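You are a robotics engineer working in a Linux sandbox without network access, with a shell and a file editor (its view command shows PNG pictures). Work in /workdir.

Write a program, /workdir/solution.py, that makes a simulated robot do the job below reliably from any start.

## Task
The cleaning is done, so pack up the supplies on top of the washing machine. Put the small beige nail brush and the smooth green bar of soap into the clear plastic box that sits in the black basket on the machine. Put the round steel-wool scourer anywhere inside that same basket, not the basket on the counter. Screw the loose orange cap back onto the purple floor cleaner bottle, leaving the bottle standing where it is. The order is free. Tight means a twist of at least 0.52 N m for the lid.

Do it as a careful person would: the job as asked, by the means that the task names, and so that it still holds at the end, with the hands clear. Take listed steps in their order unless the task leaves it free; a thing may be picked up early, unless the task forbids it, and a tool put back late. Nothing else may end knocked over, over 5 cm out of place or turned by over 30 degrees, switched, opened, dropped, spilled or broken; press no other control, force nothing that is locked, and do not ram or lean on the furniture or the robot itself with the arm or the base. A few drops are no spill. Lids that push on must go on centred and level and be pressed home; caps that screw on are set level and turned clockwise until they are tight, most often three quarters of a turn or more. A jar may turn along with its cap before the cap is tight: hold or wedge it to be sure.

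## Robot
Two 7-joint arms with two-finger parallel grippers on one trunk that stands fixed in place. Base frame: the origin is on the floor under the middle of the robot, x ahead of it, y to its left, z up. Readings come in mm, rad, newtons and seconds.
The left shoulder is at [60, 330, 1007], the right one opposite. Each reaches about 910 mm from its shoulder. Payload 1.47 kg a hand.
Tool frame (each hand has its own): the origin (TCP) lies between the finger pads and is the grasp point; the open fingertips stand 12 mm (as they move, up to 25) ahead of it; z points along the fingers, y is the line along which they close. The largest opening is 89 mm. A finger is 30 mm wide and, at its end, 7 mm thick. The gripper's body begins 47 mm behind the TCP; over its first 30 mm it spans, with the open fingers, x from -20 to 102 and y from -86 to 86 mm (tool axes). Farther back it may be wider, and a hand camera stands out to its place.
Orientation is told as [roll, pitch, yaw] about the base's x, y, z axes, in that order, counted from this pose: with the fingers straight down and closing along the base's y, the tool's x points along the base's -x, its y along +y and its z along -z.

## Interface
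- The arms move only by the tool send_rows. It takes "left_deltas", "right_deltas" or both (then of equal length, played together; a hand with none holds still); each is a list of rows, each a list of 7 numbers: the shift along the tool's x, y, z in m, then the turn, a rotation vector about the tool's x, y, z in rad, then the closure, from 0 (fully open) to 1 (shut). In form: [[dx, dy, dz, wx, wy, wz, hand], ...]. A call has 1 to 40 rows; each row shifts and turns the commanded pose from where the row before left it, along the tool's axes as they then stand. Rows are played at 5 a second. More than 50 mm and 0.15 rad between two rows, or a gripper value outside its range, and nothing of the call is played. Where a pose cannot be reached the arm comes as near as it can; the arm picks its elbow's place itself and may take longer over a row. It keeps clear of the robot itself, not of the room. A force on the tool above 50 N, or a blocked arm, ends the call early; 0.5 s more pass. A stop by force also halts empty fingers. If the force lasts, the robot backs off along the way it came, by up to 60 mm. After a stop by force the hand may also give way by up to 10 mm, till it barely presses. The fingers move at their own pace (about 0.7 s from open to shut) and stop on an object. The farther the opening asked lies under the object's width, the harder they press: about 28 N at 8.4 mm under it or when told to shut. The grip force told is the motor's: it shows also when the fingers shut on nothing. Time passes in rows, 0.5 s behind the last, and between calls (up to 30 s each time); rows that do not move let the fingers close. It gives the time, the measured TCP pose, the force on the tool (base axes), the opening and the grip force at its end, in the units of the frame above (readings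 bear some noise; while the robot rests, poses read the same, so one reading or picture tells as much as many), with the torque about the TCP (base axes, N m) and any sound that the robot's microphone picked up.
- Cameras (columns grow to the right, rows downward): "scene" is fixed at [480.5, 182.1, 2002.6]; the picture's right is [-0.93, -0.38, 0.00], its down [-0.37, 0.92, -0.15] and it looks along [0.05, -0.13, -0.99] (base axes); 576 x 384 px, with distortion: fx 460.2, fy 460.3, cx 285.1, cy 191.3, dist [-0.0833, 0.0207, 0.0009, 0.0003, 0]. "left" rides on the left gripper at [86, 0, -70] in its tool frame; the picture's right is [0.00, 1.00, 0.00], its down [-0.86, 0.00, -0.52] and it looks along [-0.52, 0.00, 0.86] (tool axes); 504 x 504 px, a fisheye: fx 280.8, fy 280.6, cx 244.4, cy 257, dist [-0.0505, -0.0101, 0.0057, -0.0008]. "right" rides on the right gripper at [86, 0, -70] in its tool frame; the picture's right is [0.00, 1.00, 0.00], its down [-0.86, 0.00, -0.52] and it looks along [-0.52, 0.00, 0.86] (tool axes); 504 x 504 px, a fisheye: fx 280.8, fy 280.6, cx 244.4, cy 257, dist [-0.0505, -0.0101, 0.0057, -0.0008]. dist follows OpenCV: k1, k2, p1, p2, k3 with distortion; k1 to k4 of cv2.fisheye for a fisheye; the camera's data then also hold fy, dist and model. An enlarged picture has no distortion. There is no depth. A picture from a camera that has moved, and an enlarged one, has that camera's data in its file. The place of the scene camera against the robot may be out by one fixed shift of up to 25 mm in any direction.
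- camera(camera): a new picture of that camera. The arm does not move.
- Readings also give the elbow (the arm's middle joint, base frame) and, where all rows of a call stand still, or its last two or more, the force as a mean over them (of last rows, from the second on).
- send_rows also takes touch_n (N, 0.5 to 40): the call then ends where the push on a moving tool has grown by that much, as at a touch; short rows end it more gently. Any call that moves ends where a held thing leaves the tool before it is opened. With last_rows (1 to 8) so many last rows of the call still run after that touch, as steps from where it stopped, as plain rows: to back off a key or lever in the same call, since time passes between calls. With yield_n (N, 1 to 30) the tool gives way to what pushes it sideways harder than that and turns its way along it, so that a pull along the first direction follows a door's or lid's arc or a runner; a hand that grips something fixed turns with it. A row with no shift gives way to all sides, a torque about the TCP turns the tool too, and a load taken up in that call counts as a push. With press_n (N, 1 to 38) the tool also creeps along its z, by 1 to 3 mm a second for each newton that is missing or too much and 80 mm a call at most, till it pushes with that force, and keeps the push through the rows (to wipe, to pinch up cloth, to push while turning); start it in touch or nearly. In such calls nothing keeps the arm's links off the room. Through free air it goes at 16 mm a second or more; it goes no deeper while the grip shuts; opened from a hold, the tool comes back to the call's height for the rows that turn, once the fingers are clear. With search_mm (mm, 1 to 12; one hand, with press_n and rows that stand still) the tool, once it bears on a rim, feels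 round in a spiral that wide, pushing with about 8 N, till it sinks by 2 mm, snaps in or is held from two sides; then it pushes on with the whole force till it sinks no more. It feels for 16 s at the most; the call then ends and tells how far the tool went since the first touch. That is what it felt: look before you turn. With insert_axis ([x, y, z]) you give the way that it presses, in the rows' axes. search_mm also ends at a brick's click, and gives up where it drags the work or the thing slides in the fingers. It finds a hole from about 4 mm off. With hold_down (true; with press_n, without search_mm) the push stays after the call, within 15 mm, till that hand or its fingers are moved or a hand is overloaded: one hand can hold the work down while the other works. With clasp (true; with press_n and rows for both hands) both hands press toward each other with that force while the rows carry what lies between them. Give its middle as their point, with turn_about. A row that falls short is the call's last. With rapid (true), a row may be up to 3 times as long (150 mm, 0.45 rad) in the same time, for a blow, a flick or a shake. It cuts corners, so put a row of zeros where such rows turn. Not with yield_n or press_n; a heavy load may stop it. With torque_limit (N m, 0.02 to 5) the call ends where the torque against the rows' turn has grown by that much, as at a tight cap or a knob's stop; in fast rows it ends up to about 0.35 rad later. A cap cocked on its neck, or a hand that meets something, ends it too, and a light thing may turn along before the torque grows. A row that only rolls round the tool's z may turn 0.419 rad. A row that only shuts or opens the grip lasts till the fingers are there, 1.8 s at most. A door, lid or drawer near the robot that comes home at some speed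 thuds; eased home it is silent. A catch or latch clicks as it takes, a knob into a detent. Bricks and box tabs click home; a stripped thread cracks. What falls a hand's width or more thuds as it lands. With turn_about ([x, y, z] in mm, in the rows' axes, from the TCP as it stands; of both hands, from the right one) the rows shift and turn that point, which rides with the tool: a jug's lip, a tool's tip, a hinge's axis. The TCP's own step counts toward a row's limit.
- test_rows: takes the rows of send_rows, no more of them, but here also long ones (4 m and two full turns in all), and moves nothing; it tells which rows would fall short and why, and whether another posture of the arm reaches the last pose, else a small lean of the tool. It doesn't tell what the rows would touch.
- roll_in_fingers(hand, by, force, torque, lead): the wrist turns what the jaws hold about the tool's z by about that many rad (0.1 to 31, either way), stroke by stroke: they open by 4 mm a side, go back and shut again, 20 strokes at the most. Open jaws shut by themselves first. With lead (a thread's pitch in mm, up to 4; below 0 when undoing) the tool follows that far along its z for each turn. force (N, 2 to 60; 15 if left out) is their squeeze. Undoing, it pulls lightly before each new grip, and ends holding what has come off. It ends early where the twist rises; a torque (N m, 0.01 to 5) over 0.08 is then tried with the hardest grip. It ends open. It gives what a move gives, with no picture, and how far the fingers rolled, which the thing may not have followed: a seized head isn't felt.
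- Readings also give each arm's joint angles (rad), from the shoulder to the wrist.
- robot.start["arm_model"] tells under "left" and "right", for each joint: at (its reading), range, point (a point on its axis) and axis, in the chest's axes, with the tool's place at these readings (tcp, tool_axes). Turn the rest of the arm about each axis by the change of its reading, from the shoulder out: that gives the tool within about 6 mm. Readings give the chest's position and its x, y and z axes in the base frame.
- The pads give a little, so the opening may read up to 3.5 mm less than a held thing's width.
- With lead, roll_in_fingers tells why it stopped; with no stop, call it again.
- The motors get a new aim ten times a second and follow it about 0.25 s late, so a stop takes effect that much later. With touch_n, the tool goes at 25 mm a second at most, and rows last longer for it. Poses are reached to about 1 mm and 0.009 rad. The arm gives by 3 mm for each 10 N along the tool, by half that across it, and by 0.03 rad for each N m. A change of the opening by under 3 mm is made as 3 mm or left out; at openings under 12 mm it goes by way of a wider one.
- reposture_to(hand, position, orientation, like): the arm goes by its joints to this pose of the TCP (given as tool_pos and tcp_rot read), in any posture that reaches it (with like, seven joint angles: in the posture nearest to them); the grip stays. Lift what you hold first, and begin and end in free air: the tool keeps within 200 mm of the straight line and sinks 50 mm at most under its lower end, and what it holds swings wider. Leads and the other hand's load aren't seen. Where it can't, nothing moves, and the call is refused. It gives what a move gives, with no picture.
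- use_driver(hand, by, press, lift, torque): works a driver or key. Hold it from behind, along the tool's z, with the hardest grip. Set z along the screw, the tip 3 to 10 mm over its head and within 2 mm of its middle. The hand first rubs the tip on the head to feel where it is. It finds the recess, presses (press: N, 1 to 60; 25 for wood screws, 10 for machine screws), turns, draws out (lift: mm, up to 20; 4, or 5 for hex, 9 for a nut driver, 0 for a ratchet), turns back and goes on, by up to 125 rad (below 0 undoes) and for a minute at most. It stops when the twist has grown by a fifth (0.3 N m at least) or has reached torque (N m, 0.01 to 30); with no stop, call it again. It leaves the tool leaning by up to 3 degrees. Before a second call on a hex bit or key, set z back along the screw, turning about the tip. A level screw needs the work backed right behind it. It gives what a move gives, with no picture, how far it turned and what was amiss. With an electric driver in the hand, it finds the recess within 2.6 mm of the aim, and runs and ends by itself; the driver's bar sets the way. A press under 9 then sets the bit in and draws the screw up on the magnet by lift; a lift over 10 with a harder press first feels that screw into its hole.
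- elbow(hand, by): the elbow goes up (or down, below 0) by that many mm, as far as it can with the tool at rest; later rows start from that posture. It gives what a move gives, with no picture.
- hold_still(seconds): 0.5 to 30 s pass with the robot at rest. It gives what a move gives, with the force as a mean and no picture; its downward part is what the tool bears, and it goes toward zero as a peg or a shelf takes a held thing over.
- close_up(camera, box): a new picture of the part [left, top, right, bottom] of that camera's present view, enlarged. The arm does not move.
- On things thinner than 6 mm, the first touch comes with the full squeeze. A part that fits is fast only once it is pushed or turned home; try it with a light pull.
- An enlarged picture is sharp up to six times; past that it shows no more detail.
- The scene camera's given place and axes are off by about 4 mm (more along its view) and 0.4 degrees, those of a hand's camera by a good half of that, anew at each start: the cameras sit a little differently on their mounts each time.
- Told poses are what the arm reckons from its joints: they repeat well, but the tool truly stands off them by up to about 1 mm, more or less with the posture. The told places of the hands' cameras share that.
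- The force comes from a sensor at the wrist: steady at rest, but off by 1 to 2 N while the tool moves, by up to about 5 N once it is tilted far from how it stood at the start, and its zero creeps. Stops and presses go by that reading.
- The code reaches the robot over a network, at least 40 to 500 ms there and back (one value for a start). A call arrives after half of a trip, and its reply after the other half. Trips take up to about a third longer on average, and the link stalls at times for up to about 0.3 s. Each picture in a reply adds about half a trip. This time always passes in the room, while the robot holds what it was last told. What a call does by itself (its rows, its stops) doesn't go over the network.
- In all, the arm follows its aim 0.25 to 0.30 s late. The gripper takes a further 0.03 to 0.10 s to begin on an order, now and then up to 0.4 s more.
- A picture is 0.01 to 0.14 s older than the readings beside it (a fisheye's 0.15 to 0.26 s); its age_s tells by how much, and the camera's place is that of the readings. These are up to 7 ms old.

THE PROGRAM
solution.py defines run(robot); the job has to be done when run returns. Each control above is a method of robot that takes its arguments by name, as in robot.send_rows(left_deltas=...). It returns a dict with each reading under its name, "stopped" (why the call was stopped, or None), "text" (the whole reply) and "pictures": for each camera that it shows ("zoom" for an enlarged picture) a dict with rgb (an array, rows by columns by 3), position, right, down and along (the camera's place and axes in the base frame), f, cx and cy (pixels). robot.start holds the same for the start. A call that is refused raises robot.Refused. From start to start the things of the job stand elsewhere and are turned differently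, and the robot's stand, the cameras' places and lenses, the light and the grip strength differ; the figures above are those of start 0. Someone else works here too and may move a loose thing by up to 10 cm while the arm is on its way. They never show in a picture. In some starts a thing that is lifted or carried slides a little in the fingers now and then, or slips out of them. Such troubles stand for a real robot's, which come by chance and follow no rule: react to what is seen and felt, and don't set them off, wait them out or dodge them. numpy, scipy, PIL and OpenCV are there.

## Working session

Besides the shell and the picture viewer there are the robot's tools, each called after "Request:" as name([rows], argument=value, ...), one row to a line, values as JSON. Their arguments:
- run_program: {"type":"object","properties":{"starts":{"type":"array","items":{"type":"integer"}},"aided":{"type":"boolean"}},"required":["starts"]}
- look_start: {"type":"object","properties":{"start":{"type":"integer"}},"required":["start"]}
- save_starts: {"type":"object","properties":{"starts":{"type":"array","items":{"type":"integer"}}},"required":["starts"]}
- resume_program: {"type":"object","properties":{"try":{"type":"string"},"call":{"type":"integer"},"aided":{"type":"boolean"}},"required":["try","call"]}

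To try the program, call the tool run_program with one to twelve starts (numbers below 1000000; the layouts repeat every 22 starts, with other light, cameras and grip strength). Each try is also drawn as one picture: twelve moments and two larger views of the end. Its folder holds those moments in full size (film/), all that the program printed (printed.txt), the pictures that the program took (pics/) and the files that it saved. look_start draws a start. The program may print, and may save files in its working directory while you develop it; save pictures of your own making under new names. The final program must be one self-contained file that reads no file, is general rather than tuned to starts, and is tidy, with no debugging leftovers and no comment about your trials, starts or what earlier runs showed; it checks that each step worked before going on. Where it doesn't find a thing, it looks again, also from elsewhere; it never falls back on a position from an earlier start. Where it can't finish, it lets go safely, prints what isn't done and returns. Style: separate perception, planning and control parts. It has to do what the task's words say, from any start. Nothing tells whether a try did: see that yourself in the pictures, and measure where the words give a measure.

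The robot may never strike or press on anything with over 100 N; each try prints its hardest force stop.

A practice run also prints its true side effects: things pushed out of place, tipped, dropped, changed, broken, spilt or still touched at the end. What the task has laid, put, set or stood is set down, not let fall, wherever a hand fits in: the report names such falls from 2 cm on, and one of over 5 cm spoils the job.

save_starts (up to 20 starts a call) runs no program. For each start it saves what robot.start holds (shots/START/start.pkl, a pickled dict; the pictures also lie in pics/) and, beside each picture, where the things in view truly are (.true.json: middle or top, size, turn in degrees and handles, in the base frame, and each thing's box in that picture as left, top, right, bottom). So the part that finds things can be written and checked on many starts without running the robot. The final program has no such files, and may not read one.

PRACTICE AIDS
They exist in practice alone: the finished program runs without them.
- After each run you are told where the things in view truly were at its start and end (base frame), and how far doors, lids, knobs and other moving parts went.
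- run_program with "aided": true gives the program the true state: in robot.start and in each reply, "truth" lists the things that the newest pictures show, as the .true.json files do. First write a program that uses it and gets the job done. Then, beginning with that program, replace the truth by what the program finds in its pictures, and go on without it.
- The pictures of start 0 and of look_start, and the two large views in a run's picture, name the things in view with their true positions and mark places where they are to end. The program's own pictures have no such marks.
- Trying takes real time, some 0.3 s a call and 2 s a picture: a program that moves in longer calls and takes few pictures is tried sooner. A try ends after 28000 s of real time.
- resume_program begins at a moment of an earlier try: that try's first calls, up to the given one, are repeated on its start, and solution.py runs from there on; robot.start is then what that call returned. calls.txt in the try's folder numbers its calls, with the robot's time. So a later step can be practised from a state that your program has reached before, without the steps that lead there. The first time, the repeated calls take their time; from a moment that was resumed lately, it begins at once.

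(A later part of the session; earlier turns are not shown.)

```bash
cd /workdir && cat src/z_run.py src/e4_bottle.py dev/log.py
```

```text
# ======================================================================================
# The job
# ======================================================================================

GOALS = {"cap": "the cap is not screwed tight on the bottle", "soap": "the soap is not in the box",
         "brush": "the nail brush is not in the box", "scourer": "the scourer is not in the basket"}
ROUNDS, ATTEMPTS = 2, 4
FAULTS = (Trouble, ArithmeticError, LookupError, ValueError, cv2.error)     # the others may come of a picture that makes no sense
LOOKOUTS = ((-150, -150), (-150, 150), (100, -150), (100, 150))    # on the machine's top


class Job:
    """The steps of the job, each of them checked and, where it went wrong, tried again."""

    def __init__(self, robot):
        self.body = Body(robot)
        self.eyes = Eyes(self.body)
        self.hands, self.world = Hands(self.body, self.eyes), self.eyes.world

    def nearest_hands(self, place):
        return sorted(HANDS, key=lambda hand: np.linalg.norm(self.body.arms[hand].shoulder[:2] - place.xy))

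    def seek(self, names, cameras=None):
        """Look from where the cameras are, then with the arms out of the way, then from over each part of the machine."""
        names = self.eyes.missing(names, cameras)
        free = [hand for hand in HANDS if hand not in self.hands.grips]
        if names:
            for hand in free:
                self.hands.rest(hand)
            names = self.eyes.missing(names)
        for place in (self.world.machine.shifted(*lookout) for lookout in LOOKOUTS):
            for hand in [hand for hand in self.nearest_hands(place) if hand in free][:1] if names else []:
                lookouts = plan_lookouts(self.hands.space(hand), place.point(0, 0, TOP_Z), self.body.joints(hand))
                if lookouts:
                    self.hands.travel(hand, lookouts)
                    names = self.eyes.missing(names, [hand])
                    self.hands.rest(hand)
        if names:
            raise Trouble(f"the {' and the '.join(names)} cannot be found")

    def relay_spots(self, world, name):
        return relay_spots(world, name, [arm.shoulder for arm in self.body.arms.values()])

    def take(self, name, hands, choose):
        """Pick a thing up with the first of the hands for which choose(hand) has a grip; gives that hand, or None."""
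        for hand in hands:
            if grip := choose(hand):
                self.hands.rest(OTHER[hand])
                self.hands.pick(hand, grip)
                return hand
        return None

    def grip_for(self, name, find_spots):
        return lambda hand: plan_grip(Space(self.world, self.body.arms[hand]), name, find_spots(self.world, name))

    def fetch(self, name, goal, choose):
        """Get a thing into a hand that can bring it to its goal, if need be by way of a free spot on the machine."""
        hand = self.take(name, self.nearest_hands(goal), choose)
        if hand is None:
            helper = self.take(name, self.nearest_hands(self.world.things[name]), self.grip_for(name, self.relay_spots))
            if helper:
                self.hands.place(helper, self.relay_spots)
                self.seek([name], [helper, "scene"])
                hand = self.take(name, self.nearest_hands(goal), choose)
        if hand is None:
            del self.world.things[name]
            raise Trouble(f"neither hand can take the {name}")
        return hand

    def empty_hands(self):
        for hand in list(self.hands.grips):
            self.hands.rest(OTHER[hand])
            self.hands.place(hand, self.relay_spots)

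    def packed(self, name):
        place = self.world.things.get(name)
        return place is not None and (self.world.in_basket if name == "scourer" else self.world.in_box)(place.xy)

    def pack(self, name):
        if name not in self.world.things:
            self.seek([name])
        if not self.packed(name):
            hand = self.fetch(name, self.world.box, self.grip_for(name, packing_spots))
            self.hands.place(hand, packing_spots)
            self.eyes.missing([name], [hand, "scene"])
            if not self.packed(name):
                raise Trouble(GOALS[name])

    def screw_cap_on(self):
        arms, hands, world = self.body.arms, self.hands, self.world
        if "cap" in world.things or hands.cap_run is None:
            if "cap" not in world.things:
                self.seek(["cap"])
            hand = self.fetch("cap", world.bottle, lambda hand: plan_cap_grip(world, arms[hand], arms[OTHER[hand]]))
            hands.hold_bottle(hand)
            hands.seat_cap(hand)
        else:
            hand = max(self.nearest_hands(world.bottle),
                       key=lambda hand: bool(plan_capping(world, Grip.planned("cap", 0.0), arms[hand], arms[OTHER[hand]])))
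            hands.hold_bottle(hand)
            hands.surround_cap(hand)
        print(f"The cap is screwed on with {hands.tighten_cap(hand):.2f} N m.")
        hands.withdraw(hand)
        hands.withdraw(OTHER[hand])

    def attempt(self, step, *arguments):
        """Try a step till it works, from a safe state each time; tells whether it did."""
        for attempt in range(ATTEMPTS):
            try:
                if attempt or self.hands.exits:
                    self.hands.recover()
                step(*arguments)
                return True
            except FAULTS as trouble:
                print(f"Trouble: {trouble}")
        return False

    def do(self, name):
        self.eyes.missing(["box", "bottle"], ["scene"])
        self.empty_hands()
        if name == "cap":
            self.screw_cap_on()
        else:
            self.pack(name)

    def finish(self):
        for hand in HANDS:
            if hand in self.hands.grips:
                self.hands.let_go(hand)
            self.hands.rest(hand)

    def survey(self):
        """Take a first look at everything; what seems to be packed already is looked for again when its turn comes."""
        self.eyes.missing(["box"], ["scene"])
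        self.eyes.missing(["bottle", *SHAPES])
        self.seek([name for name in ("box", "bottle") if getattr(self.world, name) is None])
        self.world.things = {name: place for name, place in self.world.things.items() if not self.world.in_basket(place.xy)}

    def work(self):
        """Do all that can be done; gives the names of what is left."""
        left = list(GOALS)
        for _ in range(ROUNDS if self.attempt(self.survey) else 0):
            left = [name for name in left if not self.attempt(self.do, name)]
        self.attempt(self.empty_hands)
        self.attempt(self.finish)
        return left


def run(robot):
    try:
        left = Job(robot).work()
    except FAULTS as trouble:
        print(f"Trouble: {trouble}")
        left = list(GOALS)
    print("Not done: " + "; ".join(GOALS[name] for name in left) if left else "All is packed, and the cap is tight.")


# ======================================================================================
# Planning: one hand holds the bottle while the other screws the cap on
# ======================================================================================

SIDE_WRISTS = ((0.0, 1.4), (0.0, -0.6), (1.5, 1.0), (-1.5, 1.0), (2.6, 0.8), (-2.6, 0.8))
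HOLD_OPENING, SCREWING_OPENING = 84.0, 58.0
HOLD_SHORTFALLS = np.arange(12.0, 33, 4)    # how far short of the bottle's middle the pads may press
CAP_HOVER, CAP_SINK = 38.0, 17.0    # the cap's edge over the neck while the hand looks, and under it once it is seated
SCREWING_Z = NECK_Z + 12            # height of the TCP
STROKE = 1.8                        # how far the wrist rolls for each new grip on the cap


def plan_bottle_holds(space):
    """Ways to take the bottle by its flat sides, best first."""
    bottle, arm = space.world.bottle, space.arm
    side, skew, dip, camera_up, height = np.array(list(itertools.product(
        (0, np.pi), np.radians((0, 11, -11)), np.radians((0, 15, 30, 45)), (0, 1), (110, 135, 155)))).T
    axes = np.where(camera_up[:, None, None] > 0, tool_axes(bottle.yaw + side + skew + np.pi, np.pi / 2 - dip),
                    tool_axes(bottle.yaw + side + skew, dip - np.pi / 2))
    balls = hand_balls(HOLD_OPENING)
    positions = bottle.point(0, 0, TOP_Z + height) - HOLD_SHORTFALLS[:, None, None] * unit(axes[..., 2] * (1, 1, 0))
    free = (space.hand_gap(positions, axes, balls, ["bottle"]) > 8) & (space.hand_gap(positions, axes, balls) > 5)
    deepest, fits = free.argmax(0), np.flatnonzero(free.any(0))
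    position = positions[deepest, np.arange(len(deepest))]
    index, q = arm.postures(position[fits], axes[fits], (0.0, -0.6, 0.6), SIDE_WRISTS)
    first = np.unique(np.round(q * 8), axis=0, return_index=True)[1]
    first = first[space.arm_gap(q[first], balls) > 0] if len(q) else first
    index, q = fits[index[first]], q[first]
    cost = 0.6 * dip[index] + 4 * np.abs(skew[index]) + 0.3 * np.abs(q[:, 2]) + 0.01 * np.abs(height[index] - 130)
    cost += (HOLD_SHORTFALLS[deepest[index]] / 22) ** 2
    reaches = []
    for back, up in ((80, 0), (55, 60), (20, 125)):
        if not len(q):
            break
        position_in, axes_in = position[index], axes[index]
        path, good = arm.trace(q, [(position_in - back * axes_in[..., 2] + up * Z, axes_in)], step=30.0)
        tools = arm.tool(path)
        gap = np.minimum(space.hand_gap(*tools, balls, ["bottle"]).min(1) - 8, space.arm_gap(path[:, ::-2], balls).min(1))
        good &= (gap > 0) & (space.hand_gap(*tools, balls).min(1) > 1)
        total = cost + crowding(gap) + 0.003 * up + 0.15 / (np.abs(path[..., 5]).min(1) + 0.05)
        reaches += [Reach(path[k, -1], [(position_in[k], axes_in[k])], q[k], total[k], HOLD_OPENING) for k in np.flatnonzero(good)]
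        index, q, cost = index[~good], q[~good], cost[~good]
    return sorted(reaches, key=lambda reach: reach.cost)


def plan_screwings(space, grip):
    """Ways to hold the cap over the bottle's neck, each with the balls that the arm sweeps to seat it and screw it on."""
    arm, bottle = space.arm, space.world.bottle
    yaws = np.arange(12) * np.pi / 6
    position, axes = grip.tool_poses(bottle.point(0, 0, NECK_Z + CAP_HOVER), turn(Z, yaws))
    index, q = arm.postures(position, axes, (0.0, -0.5, 0.5, -1.0, 1.0))
    keep = np.abs(q[:, 6]) + STROKE / 2 + 0.2 < arm.limits[6, 1]
    index, q = index[keep], q[keep]
    if not len(q):
        return []
    seated = position[index] - (CAP_HOVER + CAP_SINK) * Z
    path, good = arm.trace(q, [(seated, axes[index]), (bottle.point(0, 0, SCREWING_Z), tool_axes(yaws[index]))], step=40.0)
    halves, free = zip(*(arm.trace(path[:, -1], [(bottle.point(0, 0, SCREWING_Z), tool_axes(yaws[index] + way * STROKE / 2))])
                         for way in (-1, 1)))
    balls, screwings = hand_balls(SCREWING_OPENING), []
    for k in np.flatnonzero(good & np.all(free, 0)):
        strokes = np.vstack([half[k, ::-2] for half in halves])
        swept = np.vstack([path[k, ::2], strokes])
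        gap = min(space.arm_gap(swept, balls).min(), space.hand_gap(*arm.tool(swept), balls, ["bottle"]).min() - 8)
        if gap > 0:
            cover = np.vstack([arm.cover(p, balls) for p in (q[k], path[k, 2], halves[0][k, -1], halves[1][k, -1])]
                              + [arm.cover(p, balls)[len(ARM_BALLS):] for p in strokes])
            cost = crowding(gap) + 0.3 * abs(q[k, 2]) + 0.05 * abs(q[k, 6])
            screwings.append((Reach(q[k], [], path[k, -1], cost, SCREWING_OPENING), cover))
    return screwings


def plan_capping(world, grip, screwing_arm, holding_arm):
    """Pairs of ways for the screwing and the holding arm that keep clear of each other, best first."""
    holds = plan_bottle_holds(Space(world, holding_arm))[:250]
    if not holds:
        return []
    balls = hand_balls(HOLD_OPENING)
    covers = np.array([np.vstack([holding_arm.cover(q, balls) for q in (hold.entry, hold.final)]) for hold in holds])
    hold_costs, pairs = np.array([hold.cost for hold in holds]), []
    for screwing, cover in plan_screwings(Space(world, screwing_arm), grip):
        gap = ball_gap(covers[..., :3], covers[0, :, 3], cover[:, :3], cover[:, 3]) - ARM_MARGIN
        cost = screwing.cost + hold_costs + crowding(gap)
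        pairs += [(cost[k], screwing, holds[k]) for k in np.flatnonzero(gap > 0)]
    return sorted(pairs, key=lambda pair: pair[0])


def plan_cap_grip(world, screwing_arm, holding_arm):
    """The most upright grip with which one arm takes the cap easily and can then screw it on, or None."""
    options = []
    for pitch in PITCHES:
        grip = Grip.planned("cap", pitch)
        options += [(pick.cost + 2 * abs(pitch), grip) for pick in plan_picks(Space(world, screwing_arm), grip)[:1]]
    options.sort(key=lambda option: option[0])
    return next((grip for _, grip in options[:3] if plan_capping(world, grip, screwing_arm, holding_arm)), None)


# ---- dev logging (not part of the final program)
import pickle, time as _time, traceback
np.set_printoptions(precision=1, suppress=True, linewidth=200)
_NAMES={'soap':'bar of soap','brush':'nail brush','scourer':'steel scourer','cap':'lid','box':'clear box','basket':'spare basket','bottle':'cleaner bottle'}
class _L:
    f=None; truth={}; n=0; t=0; pics=[]; st=None; moves=[]; job=None; last=None
def _log(*a):
    print(*a,file=_L.f,flush=True)
def _err(name,p):
    t=_L.truth.get(_NAMES[name])
    if p is None: return 'None'
    s='(%.0f %.0f %.0f)'%(p.x,p.y,np.degrees(p.yaw))
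    if t is None: return s
    c=t.get('centre',t.get('top'))
    return s+' err (%.0f %.0f %.0f)%s'%(p.x-c[0],p.y-c[1],0 if name in('cap','scourer') else np.degrees(wrap(p.yaw-np.radians(t['yaw']),np.pi)),' tilt %s z %.0f'%(t.get('tilt'),c[2]))
def _note(r):
    for t in r.get('truth') or []:
        o=_L.truth.get(t['name']); _L.truth[t['name']]=t
        if o and t['name'] in _NAMES.values() and _L.job:
            a,b=(np.array(x.get('centre',x.get('top'))) for x in(o,t)); n=[k for k in _NAMES if _NAMES[k]==t['name']][0]
            if np.linalg.norm(a-b)>6 and (n not in SHAPES or n in _L.job.world.things and a[2]<880 and b[2]<880): _log('  ** MOVED',n,a,b,o.get('yaw'),t.get('yaw'),t.get('tilt'))
class _Rob:
    def __init__(s,r): s.r=r; s.start=r.start; s.Refused=r.Refused; _note(r.start)
    def __getattr__(s,c):
        def f(**k):
            try: r=getattr(s.r,c)(**k)
            except s.Refused as e: _log('  REFUSED',c,e,k.get('hand'),np.round(k.get('like',0),2).tolist()); raise
            _L.n+=1; _note(r); _L.t=r.get('time_s',_L.t)
            if c in('camera','close_up'):
                _L.pics.append(dict(n=_L.n,c=c,k=k,truth=r.get('truth'),st=_L.st))
                if r['stopped']: _log('  pic stopped',r['stopped'])
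                return r
            _L.st={a:b for a,b in r.items() if a not in('pictures','truth')}; _L.moves.append(dict(n=_L.n,c=c,k=k,st=_L.st))
            h=k.get('hand') or ('left' if 'left_deltas' in k else 'right')
            o={a:b for a,b in k.items() if a in('touch_n','press_n','search_mm','torque_limit')}
            _log('  #%d t%.0f %s %s %s'%(_L.n,_L.t,c[:6],h[0],o or ''),np.array(r[h+'_tool_pos']),'w',r[h+'_gripper_width'],r[h+'_finger_force'],'F',r[h+'_wrist_force'],r[h+'_ft_torque'][2],(r['stopped'] or '').replace('the force on the tool changed by as much as was asked','TOUCH').split('; the commanded')[0][:150],*[l for l in r['text'].split('\n') if l.startswith(('fingers','strokes','sound'))or 'first touch' in l])
            return r
        return f
def _trace(cls,name,show=None):
    g=getattr(cls,name) if cls else globals()[name]
    def f(*a,**k):
        t=_time.process_time()
        if not show: _log(name.upper(),*[x if isinstance(x,(str,list)) else '%s %.0f'%(x.name,np.degrees(np.arcsin(x.axes[2,0]))) if isinstance(x,Grip) else '' for x in a[1:]])
        r=g(*a,**k)
        if show: _log('   ',name,show(r,*a),'%.1fs'%(_time.process_time()-t) if _time.process_time()-t>1 else '')
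        return r
    setattr(cls,name,f) if cls else globals().__setitem__(name,f)
def _held(r,e,h,g):
    p,R=e.body.pose(h); t=_L.truth.get(_NAMES[g.name]); s='%s change %s %.1f shift %.1f'%(g.name,r.foot-g.foot,np.degrees(rotation_between(g.axes,r.axes)[1]),e.cameras[h].shift[0])
    return s+(' err %s tilt %s'%(r.middle-R.T@(np.array(t['centre'])-p),t.get('tilt')) if t else '')
for _n in('pick','place','hold_bottle','seat_cap','tighten_cap','recover','rest'): _trace(Hands,_n)
_trace(Job,'seek')
_trace(Eyes,'find',lambda r,e,c,n,b=0:'%s by %s #%d %s'%(n,c.name,_L.n,_err(n,getattr(e.world,n) if n in('box','bottle') else e.world.things[n]) if r>b else 'NOT FOUND'))
_trace(Eyes,'check_grip',_held)
_trace(Eyes,'check_bottle',lambda r,e:_err('bottle',e.world.bottle))
_trace(Eyes,'aim_cap',lambda r,e,h,g:'%s %s'%(r,_L.truth.get('lid',{}).get('tilt')))
_trace(Eyes,'cap_on_neck',lambda r,e,h:'%s %s'%(r,_L.truth.get('lid')))
_trace(Hands,'wind',lambda r,*a:'%.2f %.2f'%r)
for _n in('fit_thing','fit_scourer','fit_held','fit_level'): _trace(None,_n,lambda r,*a:'%.2f %s'%(r[0],'(%.0f %.0f)'%(r[1].x,r[1].y) if isinstance(r[1],Place) else ''))
_trace(None,'plan_grip',lambda r,sp,n,s:'%s %s %s'%(n,sp.arm.hand,r and '%.0f'%np.degrees(np.arcsin(r.axes[2,0]))))
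_travel=Hands.travel
def _tr(s,hand,reaches):
    try: return _travel(s,hand,reaches)
    except NoWay:
        _log('  NOWAY',hand,len(reaches)); import dataclasses
        pickle.dump(dict(world=dataclasses.asdict(s.world),st={a:b for a,b in s.body.readings.items() if a not in('pictures','truth')},grips={h:vars(g) for h,g in s.grips.items()},hand=hand,reaches=[vars(r) for r in reaches]),open('noway_%d.pkl'%_L.n,'wb')); raise
Hands.travel=_tr
_work=Job.work
def _w(s): _L.job=s; return _work(s)
Job.work=_w
_run=run
_print=print
def print(*a,**k):
    if 'file' in k or _L.last!=a: _print(*a,**k)
    if 'file' not in k:
        _L.last=a
        _print('!!',*a,file=_L.f,flush=True)
        import sys
        if sys.exc_info()[0] and not isinstance(sys.exc_info()[1],Trouble): _print(traceback.format_exc(),file=_L.f,flush=True); _print('EXCEPTION',sys.exc_info()[0])
def run(robot):
    _L.f=open('log.txt','w'); _L.truth={}; _L.job=None; _L.n=0; _L.pics=[]; _L.moves=[]; _L.st={a:b for a,b in robot.start.items() if a not in('pictures','truth')}
    try: _run(_Rob(robot))
    finally:
        pickle.dump(_L.pics,open('meta.pkl','wb')); pickle.dump(_L.moves,open('moves.pkl','wb')); _print('calls',_L.n,'time',_L.t)
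```

```bash
cd /workdir && cat src/e2_world.py src/e1_kinematics.py
```

```text
# ======================================================================================
# Planning: obstacles and free moves
# ======================================================================================

ARM_MARGIN = 14.0       # always kept round the arm's links
HAND_MARGIN = 30.0      # kept round the hand and its load on moves through free air


@dataclass
class World:
    """What is known of the scene."""
    machine: Place
    box: Place = None
    basket: Place = None     # its v axis points to the side where the cloth hangs
    bottle: Place = None
    things: dict = field(default_factory=dict)

    def in_basket(self, points):
        return outline_distance(*self.basket.local(points), *BASKET_RIM_HALF, BASKET_CORNER) < 0

    def in_box(self, points):
        return outline_distance(*self.box.local(points), *BOX_FLOOR_HALF, BOX_CORNER) < 0

    def support_z(self, points):
        """The height of what a thing would lie on here."""
        return BOX_FLOOR_Z if self.basket and self.in_basket(points) else TOP_Z

    def taken(self, name, place):
        """Whether another thing is known to lie at a place on the machine."""
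        others = [other for key, other in self.things.items() if key != name]
        return not (self.basket and self.in_basket(place.xy)) and any(apart(other, place) < 33 for other in others)

    def things_under(self, z):
        """The things that something set down at this height would lie on top of."""
        return [name for name, place in self.things.items() if place.z + SHAPES[name].height < z + 6]

    def move_box(self, box):
        """Take a new place for the box; the basket goes with it, and so does what lies in it if it has clearly moved."""
        def along(place):
            return place_of(*moved_with((place.point(0, 0, 0), turn(Z, place.yaw)), self.box, box), place.z)

        if apart(self.box, box) > 12:
            self.things.update({name: along(place) for name, place in self.things.items() if self.in_basket(place.xy)})
        self.basket, self.box = along(self.basket), box

    def room_gap(self, points):
        """Distance from the walls, the counter beside the machine and the robot's camera mast."""
        u, v = self.machine.local(points)
        walls = np.minimum(MACHINE_HALF[0] + BACK_GAP - u, MACHINE_HALF[1] + SIDE_GAP - v)
        counter = np.maximum(np.maximum(v + MACHINE_HALF[1] + COUNTER_GAP, -MACHINE_HALF[0] - u), points[..., 2] - COUNTER_Z)
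        return np.minimum(np.minimum(walls, counter), np.hypot(points[..., 0] + 150, points[..., 1]) - 60)

    def top_gap(self, points):
        """Distance from the machine; while the tall things on it are not found, it counts as that much higher."""
        height = TOP_Z if self.bottle and self.basket else NECK_Z
        return np.maximum(outline_distance(*self.machine.local(points), *MACHINE_HALF, 30.0), points[..., 2] - height)

    def basket_gap(self, points):
        u, v = self.basket.local(points)
        z = points[..., 2]
        wall = tub_wall_gap(u, v, z, BASKET_FLOOR_Z, BASKET_RIM_Z, BASKET_FLOOR_HALF, BASKET_RIM_HALF, BASKET_CORNER) - 4
        wall -= CLOTH_BULGE * ((v > 0) & (np.abs(u) < CLOTH_HALF_LENGTH))
        handle_middle = (BASKET_HANDLE_REACH + BASKET_RIM_HALF[0]) / 2
        handles = np.maximum(outline_distance(np.abs(u) - handle_middle, v, BASKET_HANDLE_REACH - handle_middle, 62, 10),
                             np.abs(z - BASKET_RIM_Z + 8) - 10)
        return np.minimum(wall, handles)

    def box_gap(self, points):
        u, v = self.box.local(points)
        floor_half = np.add(BOX_FLOOR_HALF, 2)
        return tub_wall_gap(u, v, points[..., 2], BOX_FLOOR_Z, BOX_RIM_Z, floor_half, BOX_RIM_HALF, BOX_CORNER) - 2

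    def bottle_gap(self, points):
        u, v = self.bottle.local(points)
        height = points[..., 2] - TOP_Z
        half_u, half_v = (np.interp(height, BOTTLE_PROFILE[:, 0], BOTTLE_PROFILE[:, k]) for k in (1, 2))
        return above_or_beside(outline_distance(u, v, half_u, half_v, 0.9 * half_v), points[..., 2] - NECK_Z - 6)

    def thing_gap(self, name, points):
        place, shape = self.things[name], SHAPES[name]
        beside = outline_distance(*place.local(points), shape.length / 2, shape.width / 2, shape.corner)
        return above_or_beside(beside, points[..., 2] - place.z - shape.height)

    def gap(self, points, ignore=()):
        """Distance of points from the nearest obstacle that is not named in ignore."""
        gap = self.room_gap(points)
        if "top" not in ignore:
            gap = np.minimum(gap, self.top_gap(points))
        low = points[..., 2] < NECK_Z + 120
        near, gaps = points[low], [gap[low]]
        for name, measure in (("basket", self.basket_gap), ("box", self.box_gap), ("bottle", self.bottle_gap)):
            if getattr(self, name) is not None and name not in ignore:
                gaps.append(measure(near))
        gaps += [self.thing_gap(name, near) for name in self.things if name not in ignore]
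        gap[low] = np.min(gaps, 0)
        return gap


def above_or_beside(beside, above):
    return np.hypot(np.maximum(beside, 0), np.maximum(above, 0)) + np.minimum(np.maximum(beside, above), 0)


def tub_wall_gap(u, v, z, floor_z, rim_z, floor_half, rim_half, corner):
    """Distance from the middle of the flaring wall of an open tub."""
    half_u, half_v = (np.interp(z, (floor_z, rim_z), (floor_half[k], rim_half[k])) for k in (0, 1))
    return np.hypot(outline_distance(u, v, half_u, half_v, corner), np.maximum(z - rim_z, 0))


def carried(balls, position, axes):
    """Base-frame centres of tool-frame balls at the given tool poses."""
    return position[..., None, :] + balls[:, :3] @ np.swapaxes(axes, -1, -2)


def ball_gap(centres, radii, other_centres, other_radii):
    """Least distance between two sets of balls."""
    squared = ((centres ** 2).sum(-1)[..., :, None] + (other_centres ** 2).sum(-1)[..., None, :]
               - 2 * centres @ np.swapaxes(other_centres, -1, -2))
    return (np.sqrt(np.maximum(squared, 0)) - radii[:, None] - other_radii).min((-1, -2))


def coarse(balls):
    """Fewer and larger balls for checks of the robot against itself."""
    small = balls[balls[:, 3] < 8][::7] + (0, 0, 0, 9)
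    return np.vstack([small, balls[balls[:, 3] >= 8]])


class Space:
    """The free space of one arm, with the other arm standing still where its balls are given."""

    def __init__(self, world, arm, other_balls=None):
        self.world, self.arm, self.other = world, arm, other_balls

    def hand_gap(self, position, axes, balls, ignore=()):
        """Clearance of what rides on the tool (balls in the tool frame) from the scene."""
        return (self.world.gap(carried(balls, position, axes), ignore) - balls[:, 3]).min(-1)

    def arm_gap(self, q, balls):
        """Clearance of the links from the scene, and of links and hand from the robot itself, less ARM_MARGIN."""
        link, radii = self.arm.ball_link, ARM_BALLS[:, 4]
        links, balls = self.arm.balls(q), coarse(balls)
        hand = carried(balls, *self.arm.tool(q))
        moving, inner, outer = link > 1, link < 3, link > 5
        gap = (self.world.gap(links[..., moving, :]) - radii[moving]).min(-1)
        gap = np.minimum(gap, ball_gap(hand, balls[:, 3], links[..., link < 6, :], radii[link < 6]) + 8)
        gap = np.minimum(gap, ball_gap(links[..., outer, :], radii[outer], links[..., inner, :], radii[inner]))
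        own, own_radii = np.concatenate([links[..., moving, :], hand], -2), np.r_[radii[moving], balls[:, 3]]
        if self.other is not None:
            gap = np.minimum(gap, ball_gap(own, own_radii, self.other[:, :3], self.other[:, 3]))
        return gap - ARM_MARGIN


class Router:
    """Finds straight joint moves through free air from one posture to another."""

    def __init__(self, space, start, goal, balls, over_machine):
        self.space, self.balls, self.over_machine = space, balls, over_machine
        self.ends = np.array([start, goal])
        self.end_slack = self.slack(self.ends)

    def slack(self, q):
        """Room to spare for the hand, for the links, and before a load would hang beyond the machine's edge."""
        position, axes = self.space.arm.tool(q)
        inside = -outline_distance(*self.space.world.machine.local(position), *MACHINE_HALF, 30.0)
        return np.stack([self.space.hand_gap(position, axes, self.balls) - HAND_MARGIN, self.space.arm_gap(q, self.balls) - 6,
                         inside - 30 if self.over_machine else np.zeros(len(q))], -1)

    def clear(self, q):
        """Which postures are free; next to an end that is itself tight, less room will do."""
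        least = self.end_slack[:, None] + 25 * joint_distance(self.ends[:, None], q)[..., None]
        return np.all(self.slack(q) >= np.minimum(least.min(0), 0) - 3, -1)

    def line(self, a, b):
        return np.linspace(a, b, int(np.ceil(np.abs(b - a) @ (700, 700, 450, 500, 280, 280, 110) / 22)) + 2)

    def free(self, a, b):
        q = self.line(a, b)
        return bool(self.clear(q[::6]).all() and self.clear(q).all())

    def route(self):
        """The postures to go through after the start, or None."""
        start, goal = self.ends
        if self.free(start, goal):
            return self.legs([start, goal])
        ways = [self.shortened(way) for way in itertools.islice(self.ways(), 12)]
        return self.legs(min(ways, key=lambda way: joint_distance(way[:-1], way[1:]).sum())) if ways else None

    def ways(self, attempts=300):
        """Grow a tree of free moves from each end, and yield a way whenever the trees meet."""
        start, goal = self.ends
        random = np.random.default_rng(0)
        trees = [[[start]], [[goal]]]       # each node is the way to it from its tree's root
        for attempt in range(attempts):
            tree, other = trees[attempt % 2], trees[1 - attempt % 2]
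            target = start + random.uniform(-0.1, 1.1, 7) * (goal - start) + random.normal(size=7) * (0.3, 0.3, 0.2, 0.4, 0.3, 0.3, 0.4)
            target = np.clip(target, *self.space.arm.limits.T)
            way = min(tree, key=lambda way: joint_distance(way[-1], target))
            q = self.line(way[-1], target)[:50]
            steps = np.argmin(np.r_[self.clear(q), False]) * 3 // 4
            if steps >= 2:
                way = way + [q[steps]]
                tree.append(way)
                link = min(other, key=lambda link: joint_distance(link[-1], way[-1]))
                if self.free(way[-1], link[-1]):
                    yield link + way[::-1] if attempt % 2 else way + link[::-1]

    def shortened(self, way):
        """The same way without the postures that can be left out."""
        kept = [0]
        while kept[-1] < len(way) - 1:
            at = kept[-1]
            kept.append(next(k for k in range(len(way) - 1, at, -1) if k == at + 1 or self.free(way[at], way[k])))
        return np.array(way)[kept]

    def legs(self, way):
        """The way's postures after the first, with more put in where the tool would bow or dip more than the arm allows."""
        postures = []
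        for a, b in zip(way[:-1], way[1:]):
            tool = self.space.arm.tool(np.linspace(a, b, 12))[0]
            bow = np.linalg.norm(tool - np.linspace(tool[0], tool[-1], 12), axis=1).max()
            dip = tool[[0, -1], 2].min() - tool[:, 2].min()
            postures += self.legs([a, (a + b) / 2, b]) if bow > 130 or dip > 30 else [b]
        return postures


def joint_distance(a, b):
    return np.linalg.norm((b - a) * (1.5, 1.5, 1.0, 1.2, 0.8, 0.8, 0.3), axis=-1)


# ======================================================================================
# Planning: the robot's body
# ======================================================================================

OPEN_WIDTH = 88.8
RELEASE_PLAY = 6.0      # how much wider than a thing the fingers open to let it go
JOINT_MARGIN = 0.12     # the arm swings its elbow about once a joint nears its stop
LEAST_ELBOW_BEND = 0.68

# Balls that cover the right arm (the left is its mirror image): the number of joints that move
# the ball, its place from the shoulder with all joints at zero, and its radius.
ARM_BALLS = np.array([
    (0, 0, 0, -210, 63), (0, 0, 0, -130, 55), (1, 0, 0, -60, 50), (1, 0, 0, 0, 50), (1, 0, 45, 0, 50),
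    (2, 0, 95, 0, 50), (2, 0, 95, 60, 44), (2, 0, 90, 120, 44), (2, 0, 45, 140, 46), (2, 0, 0, 165, 46),
    (3, 10, 0, 230, 46), (3, 52, 0, 293, 48), (3, 52, -40, 293, 48),
    (4, 52, -85, 293, 45), (4, 15, -88, 335, 40), (4, -20, -80, 385, 40), (4, -25, -40, 405, 40), (4, -25, 0, 425, 42),
    (5, -25, 0, 475, 42), (5, -25, -35, 500, 40), (5, -25, -75, 530, 34), (5, -25, -82, 580, 34), (5, -25, -68, 635, 44),
    (6, -25, -20, 635, 42), (6, -25, 20, 635, 44), (6, -62, 5, 635, 44), (6, -101, 0, 630, 42), (6, -101, 0, 680, 40)], float)

# Balls that cover the gripper's body, the box on its back and its camera, in the tool frame.
HAND_BALLS = np.array(
    [(0, y, -66, 21) for y in (-32, -11, 11, 32)] + [(0, y, -88, 30) for y in (-23, 0, 23)]
    + [(0, y, -116, 37) for y in (-14, 14)] + [(0, 0, z, 39) for z in (-145, -168, -190)]
    + [(-47, y, z, 10) for y in (-9, 9) for z in (-85, -104)]
    + [(50, 0, -112, 8), (68, 0, -99, 9), (93, 0, -80, 20)], float)
CAMERA_IN_TOOL, CAMERA_SIGHT = np.array([86.0, 0.0, -70.0]), np.array([-0.52, 0.0, 0.86])


def tip_reach(width):
    """How far the fingertips stand ahead of the TCP at this opening; they swing on links."""
    return np.sqrt(57.7 ** 2 - (width / 2 - 8) ** 2) - 32.2


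def hand_balls(width):
    """Balls that cover a gripper at this opening, in the tool frame; the fingers' come first."""
    behind = np.r_[2.5:40:6.0, 44:80:5.0]
    outward = np.interp(behind, (0, 7, 9, 40, 46, 60, 76), (7, 7, 13, 13, 17, 31, 45)) - 2.5
    fingers = [(x, side * (width / 2 + out), tip_reach(width) - back, 2.5)
               for back, out in zip(behind, outward) for x in (-12.5, 0, 12.5) for side in (-1, 1)]
    return np.vstack([fingers, HAND_BALLS])


class Arm:
    """One arm's kinematics. Postures are arrays of seven joint angles, with any leading axes."""

    def __init__(self, start, hand):
        model = start["arm_model"][hand]
        chest_axes, chest = np.array(start["chest axes"]), np.array(start["chest position"])
        self.hand, self.side = hand, 1.0 if hand == "right" else -1.0
        self.limits = np.array(model["range"]) + (JOINT_MARGIN, -JOINT_MARGIN)
        self.limits[3, 0] = LEAST_ELBOW_BEND
        self.points = np.array(model["point"]) @ chest_axes + chest
        self.axes = unit(np.array(model["axis"]) @ chest_axes)
        self.tcp = np.array(model["tcp"]) @ chest_axes + chest
        self.tool_frame = Rotation.from_matrix((np.array(model["tool_axes"]) @ chest_axes).T).as_matrix()
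        self.tcp, self.tool_frame, self.points, self.axes = self.chain(-np.array(model["at"]))
        self.shoulder = self.points[0]
        self.ball_link = ARM_BALLS[:, 0].astype(int)
        self.ball_home = self.shoulder + ARM_BALLS[:, 1:4] * (1, self.side, 1)

    def links(self, q):
        """Rotation and shift of each link, from the fixed base out to the hand."""
        spin = [np.broadcast_to(np.eye(3), q.shape[:-1] + (3, 3))]
        shift = [np.zeros(q.shape[:-1] + (3,))]
        for joint in range(7):
            spin.append(spin[-1] @ turn(self.axes[joint], q[..., joint]))
            shift.append(shift[-1] + (spin[-2] - spin[-1]) @ self.points[joint])
        return np.stack(spin, -3), np.stack(shift, -2)

    def chain(self, q):
        """TCP, tool orientation, and a point on and the direction of each joint's axis."""
        spin, shift = self.links(q)
        points = np.einsum("...kij,kj->...ki", spin[..., :7, :, :], self.points) + shift[..., :7, :]
        axes = np.einsum("...kij,kj->...ki", spin[..., :7, :, :], self.axes)
        return spin[..., 7, :, :] @ self.tcp + shift[..., 7, :], spin[..., 7, :, :] @ self.tool_frame, points, axes

    def tool(self, q):
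        return self.chain(q)[:2]

    def balls(self, q):
        """Centres of the balls that cover the arm up to its wrist."""
        spin, shift = self.links(q)
        return np.einsum("...kij,kj->...ki", spin[..., self.ball_link, :, :], self.ball_home) + shift[..., self.ball_link, :]

    def cover(self, q, gripper):
        """Balls (centre, radius) that cover the arm in one posture, and the gripper's balls on it."""
        gripper = coarse(gripper)
        centres = np.vstack([self.balls(q), carried(gripper, *self.tool(q))])
        return np.column_stack([centres, np.r_[ARM_BALLS[:, 4], gripper[:, 3]]])

    def follow(self, q, position, axes, steps=4, hold_swivel=False):
        """Least joint motion from postures q (n, 7) to tool poses, as the arm itself follows rows."""
        q = q.copy()
        for step in range(steps + 1):
            tcp, frame, points, directions = self.chain(q)
            error = np.hstack([(position - tcp) / 300, rotation_between(frame, axes)])
            if step == steps:
                break
            jacobian = np.concatenate([np.cross(directions, tcp[:, None] - points) / 300, directions], 2)
            if hold_swivel:
                jacobian[:, 2] = 0
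            gram = np.swapaxes(jacobian, 1, 2) @ jacobian + 1e-4 * np.eye(6)
            change = (jacobian @ np.linalg.solve(gram, error[..., None]))[..., 0]
            q += change / np.maximum(1, np.abs(change).max(1, keepdims=True) / 0.5)
        return q, np.abs(error).max(1) < 2e-3

    def allowed(self, q):
        return np.all((q > self.limits[:, 0]) & (q < self.limits[:, 1]), -1)

    def postures(self, position, axes, swivels=(0.0, -0.4, 0.4), wrists=((0.0, 1.4),)):
        """Elbow-up postures that reach the given tool poses: (index of the pose, posture) as two arrays."""
        options = np.array([(swivel, *wrist) for swivel in swivels for wrist in wrists])
        index = np.repeat(np.arange(len(position)), len(options))
        options = np.tile(options, (len(position), 1))
        wrist = (position - 247 * axes[..., 2] - self.shoulder)[index]
        near = np.linalg.norm(wrist, axis=1) < 730
        index, options, wrist = index[near], options[near], wrist[near]
        if not len(index):
            return index, np.zeros((0, 7))
        q = np.zeros((len(index), 7))
        q[:, 0] = self.side * np.arctan2(wrist[:, 1], wrist[:, 0]) - 0.7 * options[:, 0]
        q[:, 1], q[:, 3] = 0.3, 1.4
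        q[:, [2, 4, 5]] = options
        _, frame, _, directions = self.chain(q)
        wanted = axes[index][..., 0]
        q[:, 6] = np.arctan2((np.cross(frame[..., 0], wanted) * directions[:, 6]).sum(1), (frame[..., 0] * wanted).sum(1))
        q, reached = self.follow(q, position[index], axes[index], steps=14, hold_swivel=True)
        q = wrap(q)
        good = reached & self.allowed(q)
        return index[good], q[good]

    def trace(self, q, stops, step=22.0):
        """Postures (n, samples, 7) along straight tool paths through stops, and which paths the arm can follow."""
        position, axes = self.tool(q)
        path, good = [q], np.ones(len(q), bool)
        for end, end_axes in stops:
            spin = rotation_between(axes, end_axes)
            count = int(np.ceil(max(np.linalg.norm(end - position, axis=-1).max() / step,
                                    np.linalg.norm(spin, axis=-1).max() / 0.15, 1)))
            for share in np.arange(1, count + 1) / count:
                q, reached = self.follow(q, position + share * (end - position),
                                         Rotation.from_rotvec(share * spin).as_matrix() @ axes, steps=3)
                good &= reached & self.allowed(q)
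                path.append(q)
            position, axes = end, end_axes
        return np.stack(path, 1), good
```

```bash
cd /workdir && cat src/e3_carry.py; cat dev/an.py; cat dev/ev.sh
```

```text
# ======================================================================================
# Planning: taking things and setting them down
# ======================================================================================

PITCHES = np.radians((0, 10, -10, 20, -20, 30, 40))
ROLLS = np.radians((0, 7, -7, 14, -14, 21, -21))
TILTS = np.radians((8, -8, 16, -16))     # where a thing cannot be set down level, one of its ends may touch first
WRIST_BEHIND_TCP, WRIST_REACH = 247.0, 728.0
ENTRY_GAP = 16.0        # room round the hand where a free move ends
WAYS_OUT = ((0, 0), (25, 0.1), (50, 0.2), (20, 0.3), (80, 0.1))     # how far a rising hand draws back and leans


@dataclass(eq=False)
class Reach:
    """A way in to a tool pose: the posture to start from in free air, and the straight legs from there."""
    entry: np.ndarray
    stops: list
    final: np.ndarray
    cost: float = 0.0
    opening: float = OPEN_WIDTH     # of the empty hand on those legs


@dataclass
class Grip:
    """How a thing sits in the fingers: the middle of its underside and its axes, in the tool frame."""
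    name: str
    foot: np.ndarray
    axes: np.ndarray

    @classmethod
    def planned(cls, name, pitch):
        """Across the thing's width, with the fingertips a little over what it lies on."""
        shape, tool = SHAPES[name], tool_axes(0.0, pitch)
        height = shape.tip_height + tip_reach(shape.width) * np.cos(pitch) + 12 * abs(np.sin(pitch))
        tcp = shape.grip_height * Z - tool[:, 2] * (height - shape.grip_height) / np.cos(pitch)
        return cls(name, -tool.T @ tcp, tool.T)

    @property
    def middle(self):
        return self.foot + self.axes[:, 2] * SHAPES[self.name].height / 2

    def thing_pose(self, position, axes):
        """Where the thing's underside and its axes are when the tool is at this pose."""
        return position + axes @ self.foot, axes @ self.axes

    def tool_poses(self, foot, axes):
        """Where the tool is when the thing's underside is at foot and its axes are as given."""
        tool = axes @ self.axes.T
        return foot - tool @ self.foot, tool

    def load(self):
        """Balls that cover the thing's sides, in the tool frame."""
        shape, radius = SHAPES[self.name], 3.0
        rim, _ = outline(shape.length / 2 - radius, shape.width / 2 - radius, shape.corner - radius, 11.0)
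        centres = np.vstack([np.column_stack([rim, np.full(len(rim), z)]) for z in (radius, shape.height - radius)])
        return np.column_stack([self.foot + centres @ self.axes.T, np.full(len(centres), radius)])

    def balls(self, extra_opening=0.0):
        """Balls that cover the gripper with its load."""
        return np.vstack([hand_balls(min(SHAPES[self.name].width + extra_opening, OPEN_WIDTH)), self.load()])


def crowding(gap):
    """The cost of passing an obstacle this closely."""
    return 6 / (np.maximum(gap, -2) + 3)


def reaches_from_above(space, position, axes, cost, balls, in_basket, least_gap, ignore, now, tries=24):
    """Ways down to the cheapest of the given tool poses, the last leg of them straight down."""
    arm, ignore = space.arm, ("top", *ignore)
    rise, heights = (66.0, (172.0,)) if in_basket else (50.0, (105.0, 180.0))
    keep = np.linalg.norm(position + rise * Z - WRIST_BEHIND_TCP * axes[..., 2] - arm.shoulder, axis=1) < WRIST_REACH
    position, axes, cost = position[keep], axes[keep], cost[keep]
    # bulky parts are kept farther from obstacles than the fingers and their load
    padded = balls + np.outer(balls[:, 3] > 7, (0, 0, 0, 4))
    gap = space.hand_gap(position, axes, padded, ignore)
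    order = np.argsort(cost + crowding(gap))
    order = order[gap[order] > least_gap]
    reaches = []
    for first in range(0, min(len(order), 12 * tries), tries):
        chosen = order[first:first + tries]
        index, q = arm.postures(position[chosen], axes[chosen])
        index = chosen[index]
        for (retreat, lean), height in itertools.product(WAYS_OUT, heights):
            if not len(index):
                break
            homeward = unit((arm.shoulder - position[index]) * (1, 1, 0))
            stops = [(position[index] + rise * Z, axes[index]),
                     (position[index] + height * Z + retreat * homeward,
                      Rotation.from_rotvec(lean * np.cross(Z, homeward)).as_matrix() @ axes[index])]
            path, good = arm.trace(q, stops)
            hand, links = np.full((2, len(q)), -np.inf)
            gaps = space.hand_gap(*arm.tool(path[good]), padded, ignore)
            hand[good] = np.minimum(gaps.min(1), gaps[:, -1] - ENTRY_GAP)
            good &= hand > least_gap
            links[good] = space.arm_gap(path[good][:, [0, *range(path.shape[1] - 1, 0, -2)]], balls).min(1)
            good &= links > 0
            total = cost[index] + crowding(hand) + crowding(links + 8) + lean + 0.3 * np.abs(q[:, 2])
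            total += 0.06 / (path[..., 3].min(1) - LEAST_ELBOW_BEND + 0.1)
            if now is not None:
                total += 0.5 * joint_distance(now, path[:, -1])
            reaches += [Reach(path[k, -1], [(stops[0][0][k], axes[index[k]]), (position[index[k]], axes[index[k]])], q[k], total[k])
                        for k in np.flatnonzero(good)]
            index, q = index[~good], q[~good]
        if len(reaches) >= 3:
            break
    return sorted(reaches, key=lambda reach: reach.cost)


def poses_over(grip, spots, tilts=(0.0,)):
    """Tool poses, and their costs, with the gripped thing on the spots (x, y, z, yaw, cost): either way round and rolled a little."""
    shape, turns = SHAPES[grip.name], np.array(list(itertools.product((0, np.pi), ROLLS, tilts)))
    (flip, roll, tilt), spots = np.tile(turns, (len(spots), 1)).T, np.repeat(spots, len(turns), 0)
    foot = spots[:, :3] + np.outer(0.4 * (shape.width * np.abs(np.sin(roll)) + shape.length * np.abs(np.sin(tilt))), Z)
    position, axes = grip.tool_poses(foot, turn(Z, spots[:, 3] + flip) @ turn(X, roll) @ turn(Y, tilt))
    return position, axes, spots[:, 4] + 9 * (roll ** 2 + tilt ** 2) + 1.2 * np.abs(roll)


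def plan_picks(space, grip, now=None):
    """Ways to take a thing with this grip, best first."""
    place, shape = space.world.things[grip.name], SHAPES[grip.name]
    yaws = np.arange(12) * np.pi / 12 if shape.round else [place.yaw]
    position, axes, cost = poses_over(grip, np.array([(place.x, place.y, place.z, yaw, 0) for yaw in yaws]))
    for opening in np.minimum(shape.width + np.array([28, 16, 8]), OPEN_WIDTH):
        balls = hand_balls(opening)
        clear = (carried(balls, position, axes)[..., 2] - balls[:, 3]).min(1) > place.z + 2
        reaches = reaches_from_above(space, position[clear], axes[clear], 2 * cost[clear], balls,
                                     space.world.in_basket(place.xy), 1.0, [grip.name], now)
        if reaches:
            return [replace(reach, opening=opening) for reach in reaches]
    return []


def plan_placings(space, grip, spots, now=None, tilts=(0.0,)):
    """Ways to set the held thing down on one of the spots, best first."""
    if not len(spots):
        return []
    reaches = reaches_from_above(space, *poses_over(grip, spots, tilts), grip.balls(RELEASE_PLAY),
                                 space.world.in_basket(spots[0, :2]), -1.0, [grip.name, *space.world.things_under(spots[0, 2])], now)
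    return [replace(reach, opening=SHAPES[grip.name].width + RELEASE_PLAY) for reach in reaches]


def can_follow(space, reach, now, stops, balls, ignore):
    """Whether corrected stops are near enough to those of a reach, and the arm gets through them freely from where it is."""
    (planned, planned_axes), (position, axes) = reach.stops[-1], stops[-1]
    if np.linalg.norm(position - planned) > 20 or np.linalg.norm(rotation_between(planned_axes, axes)) > 0.25:
        return False
    (path,), (good,) = space.arm.trace(now[None], stops)
    return good and space.hand_gap(*space.arm.tool(path), balls, ("top", *ignore)).min() > -2 and space.arm_gap(path, balls).min() > -6


def plan_grip(space, name, spots):
    """The grip with which one arm best takes a thing and sets it down on one of the spots, or None."""
    options = []
    for pitch in PITCHES:
        grip = Grip.planned(name, pitch)
        picks = plan_picks(space, grip)
        placings = picks and plan_placings(space, grip, spots)
        if placings:
            options.append((picks[0].cost + placings[0].cost + 0.6 * abs(pitch), grip))
    return min(options, key=lambda option: option[0])[1] if options else None


def footprint_gaps(world, name, spots, ignore=()):
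    """Clearance of a thing, were it lying on each of the spots."""
    load = Grip(name, np.zeros(3), np.eye(3)).load()
    return (world.gap(carried(load, spots[:, :3], turn(Z, spots[:, 3])), ("top", name, *ignore)) - load[:, 3]).min(-1)


def spot_grid(frame, us, vs, yaws, z):
    """Spots (x, y, z, yaw, cost) on a grid in a place's frame, and their coordinates in that frame."""
    u, v, yaw = np.array(list(itertools.product(us, vs, yaws))).T
    return np.column_stack([frame.point(u, v, z), frame.yaw + yaw, np.zeros(len(u))]), u, v, yaw


def best_spots(spots, gap, least_gap, count):
    order = np.argsort(spots[:, 4] + crowding(gap))
    return spots[order[gap[order] > least_gap][:count]]


def box_spots(world, name, leave_room):
    """Spots on the box's floor; the first thing to go in keeps to one end."""
    spots, u, _, yaw = spot_grid(world.box, np.arange(-52, 53, 4), (-4, 0, 4), np.radians(np.arange(0, 180, 15)), BOX_FLOOR_Z)
    gap = footprint_gaps(world, name, spots)
    if leave_room:
        shape = SHAPES[name]
        extent = shape.corner + np.abs([np.cos(yaw), np.sin(yaw)]).T @ (shape.length / 2 - shape.corner, shape.width / 2 - shape.corner)
        spots[:, 4] = 0.06 * np.maximum(14 + extent - np.abs(u), 0)
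        gap[np.abs(u) < extent] = -np.inf
    return best_spots(spots, gap, 0.5, 90)


def packing_spots(world, name):
    """Where a thing is to go. The room beside the box is too narrow for the scourer, so it is laid on what the box holds."""
    packed = [other for other in ("soap", "brush") if other != name and other in world.things and world.in_box(world.things[other].xy)]
    if name != "scourer" or not packed:
        return box_spots(world, name, name != "scourer" and not packed)
    spots, *_ = spot_grid(world.box, np.arange(-30, 31, 5), (0,), np.radians(np.arange(0, 180, 15)), BOX_FLOOR_Z + 32)
    spots[:, 4] = 0.03 * np.abs(np.linalg.norm(spots[:, :2] - world.things[packed[0]].xy, axis=1) - 15)
    return spots


def relay_spots(world, name, shoulders):
    """Free spots on the machine's lid, those that are nearest to both shoulders first."""
    spots, *_ = spot_grid(world.machine, np.arange(-85, 120, 25), np.arange(-190, 200, 25), np.radians(np.arange(0, 180, 30)), TOP_Z)
    spots[:, 4] = np.max([np.linalg.norm(spots[:, :2] - shoulder[:2], axis=1) for shoulder in shoulders], 0) / 120
    gap = footprint_gaps(world, name, spots)
    u, v = world.machine.local(spots[:, :2])
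    on_handle = outline_distance(u - LID_HANDLE[0], v - LID_HANDLE[1], *LID_HANDLE[2:4], 5.0) < SHAPES[name].length / 2 + 8
    gap[on_handle | world.in_basket(spots[:, :2])] = -np.inf
    return best_spots(spots, gap / 12, 2.5, 60)


def airy_reaches(space, position, axes):
    """Postures for those of the given tool poses that leave an open hand plenty of room, in their order."""
    _, q = space.arm.postures(position, axes, (0.0,))
    balls = hand_balls(OPEN_WIDTH)
    if len(q):
        q = q[(space.hand_gap(*space.arm.tool(q), balls) > 55) & (space.arm_gap(q, balls) > 4)]
    return [Reach(posture, [], posture) for posture in q]


def plan_rests(space):
    """Ways to hold the hand high up beside its shoulder, out of the other arm's way and the scene camera's."""
    bearings = -space.arm.side * np.radians((60, 45, 30, 15, 0, -10, -20, -30))
    position = Place(*space.arm.shoulder[:2]).point(270 * np.cos(bearings), 270 * np.sin(bearings), 1290.0)
    return airy_reaches(space, position, tool_axes(bearings + np.pi))


def plan_lookouts(space, point, now):
    """Ways to aim the hand's camera at a point from high above, the nearest first."""
    axes = tool_axes(np.arange(8) * np.pi / 4)
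    reaches = airy_reaches(space, point - axes @ (CAMERA_IN_TOOL + 480 * CAMERA_SIGHT), axes)
    return sorted(reaches, key=lambda reach: joint_distance(now, reach.entry))
"""an.py run...: anomalies in logs (big errors, troubles, moves, unexpected stops)"""
import sys,re,glob
for r in sys.argv[1:]:
  for d in sorted(glob.glob('/workdir/runs/*'+r+'*')):
    print('==',d.split('/')[-1]); step=''
    for l in open(d+'/log.txt'):
        l=l.rstrip(); show=False
        if re.match(r'PICK|PLACE|HOLD_B|SEAT|TIGHT',l): step=l[:18].strip(); continue
        m=re.search(r'find (\w+) by (\w+).*err \((\S+) (\S+) (\S+)\)',l)
        if m:
            e=max(abs(float(m[3])),abs(float(m[4]))); show=e>(14 if m[2]=='scene' or not step else 8) or abs(float(m[5]))>(14 if m[1]=='bottle' else 7)
        m=re.search(r'check_grip.*err \[(.*?)\]',l)
        if m and 'scourer' not in l: show=max(abs(float(x)) for x in m[1].split())>6
        if re.search(r'^!!|REFUSED|NOWAY|MOVED|blocked|left the tool|sound|Traceback|Error|force on',l) and 'screwed on with' not in l and 'All is' not in l: show=True
        if 'touch_n' in l and 'TOUCH' in l and step.startswith(('PICK','HOLD')): show=True
        if 'NOT FOUND' in l and step and not re.search('by scene|bottle',l): show=True
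        if show: print('  [%s]'%step,l.strip()[:140])
#!/bin/bash
# ev.sh run [from-pattern]: key events of a log
f=$(ls -d /workdir/runs/*$1 | tail -1)/log.txt
cut -c1-${W:-150} $f | awk -v p="${2:-.}" '$0~p{f=1} f' | grep -v "^    fit_\|^REST\|wind \|torque_limit" | grep -v "^  #.*\(send_r\|repost\|hold_s\)[^:]*$" | grep -v "TOUCH"
```

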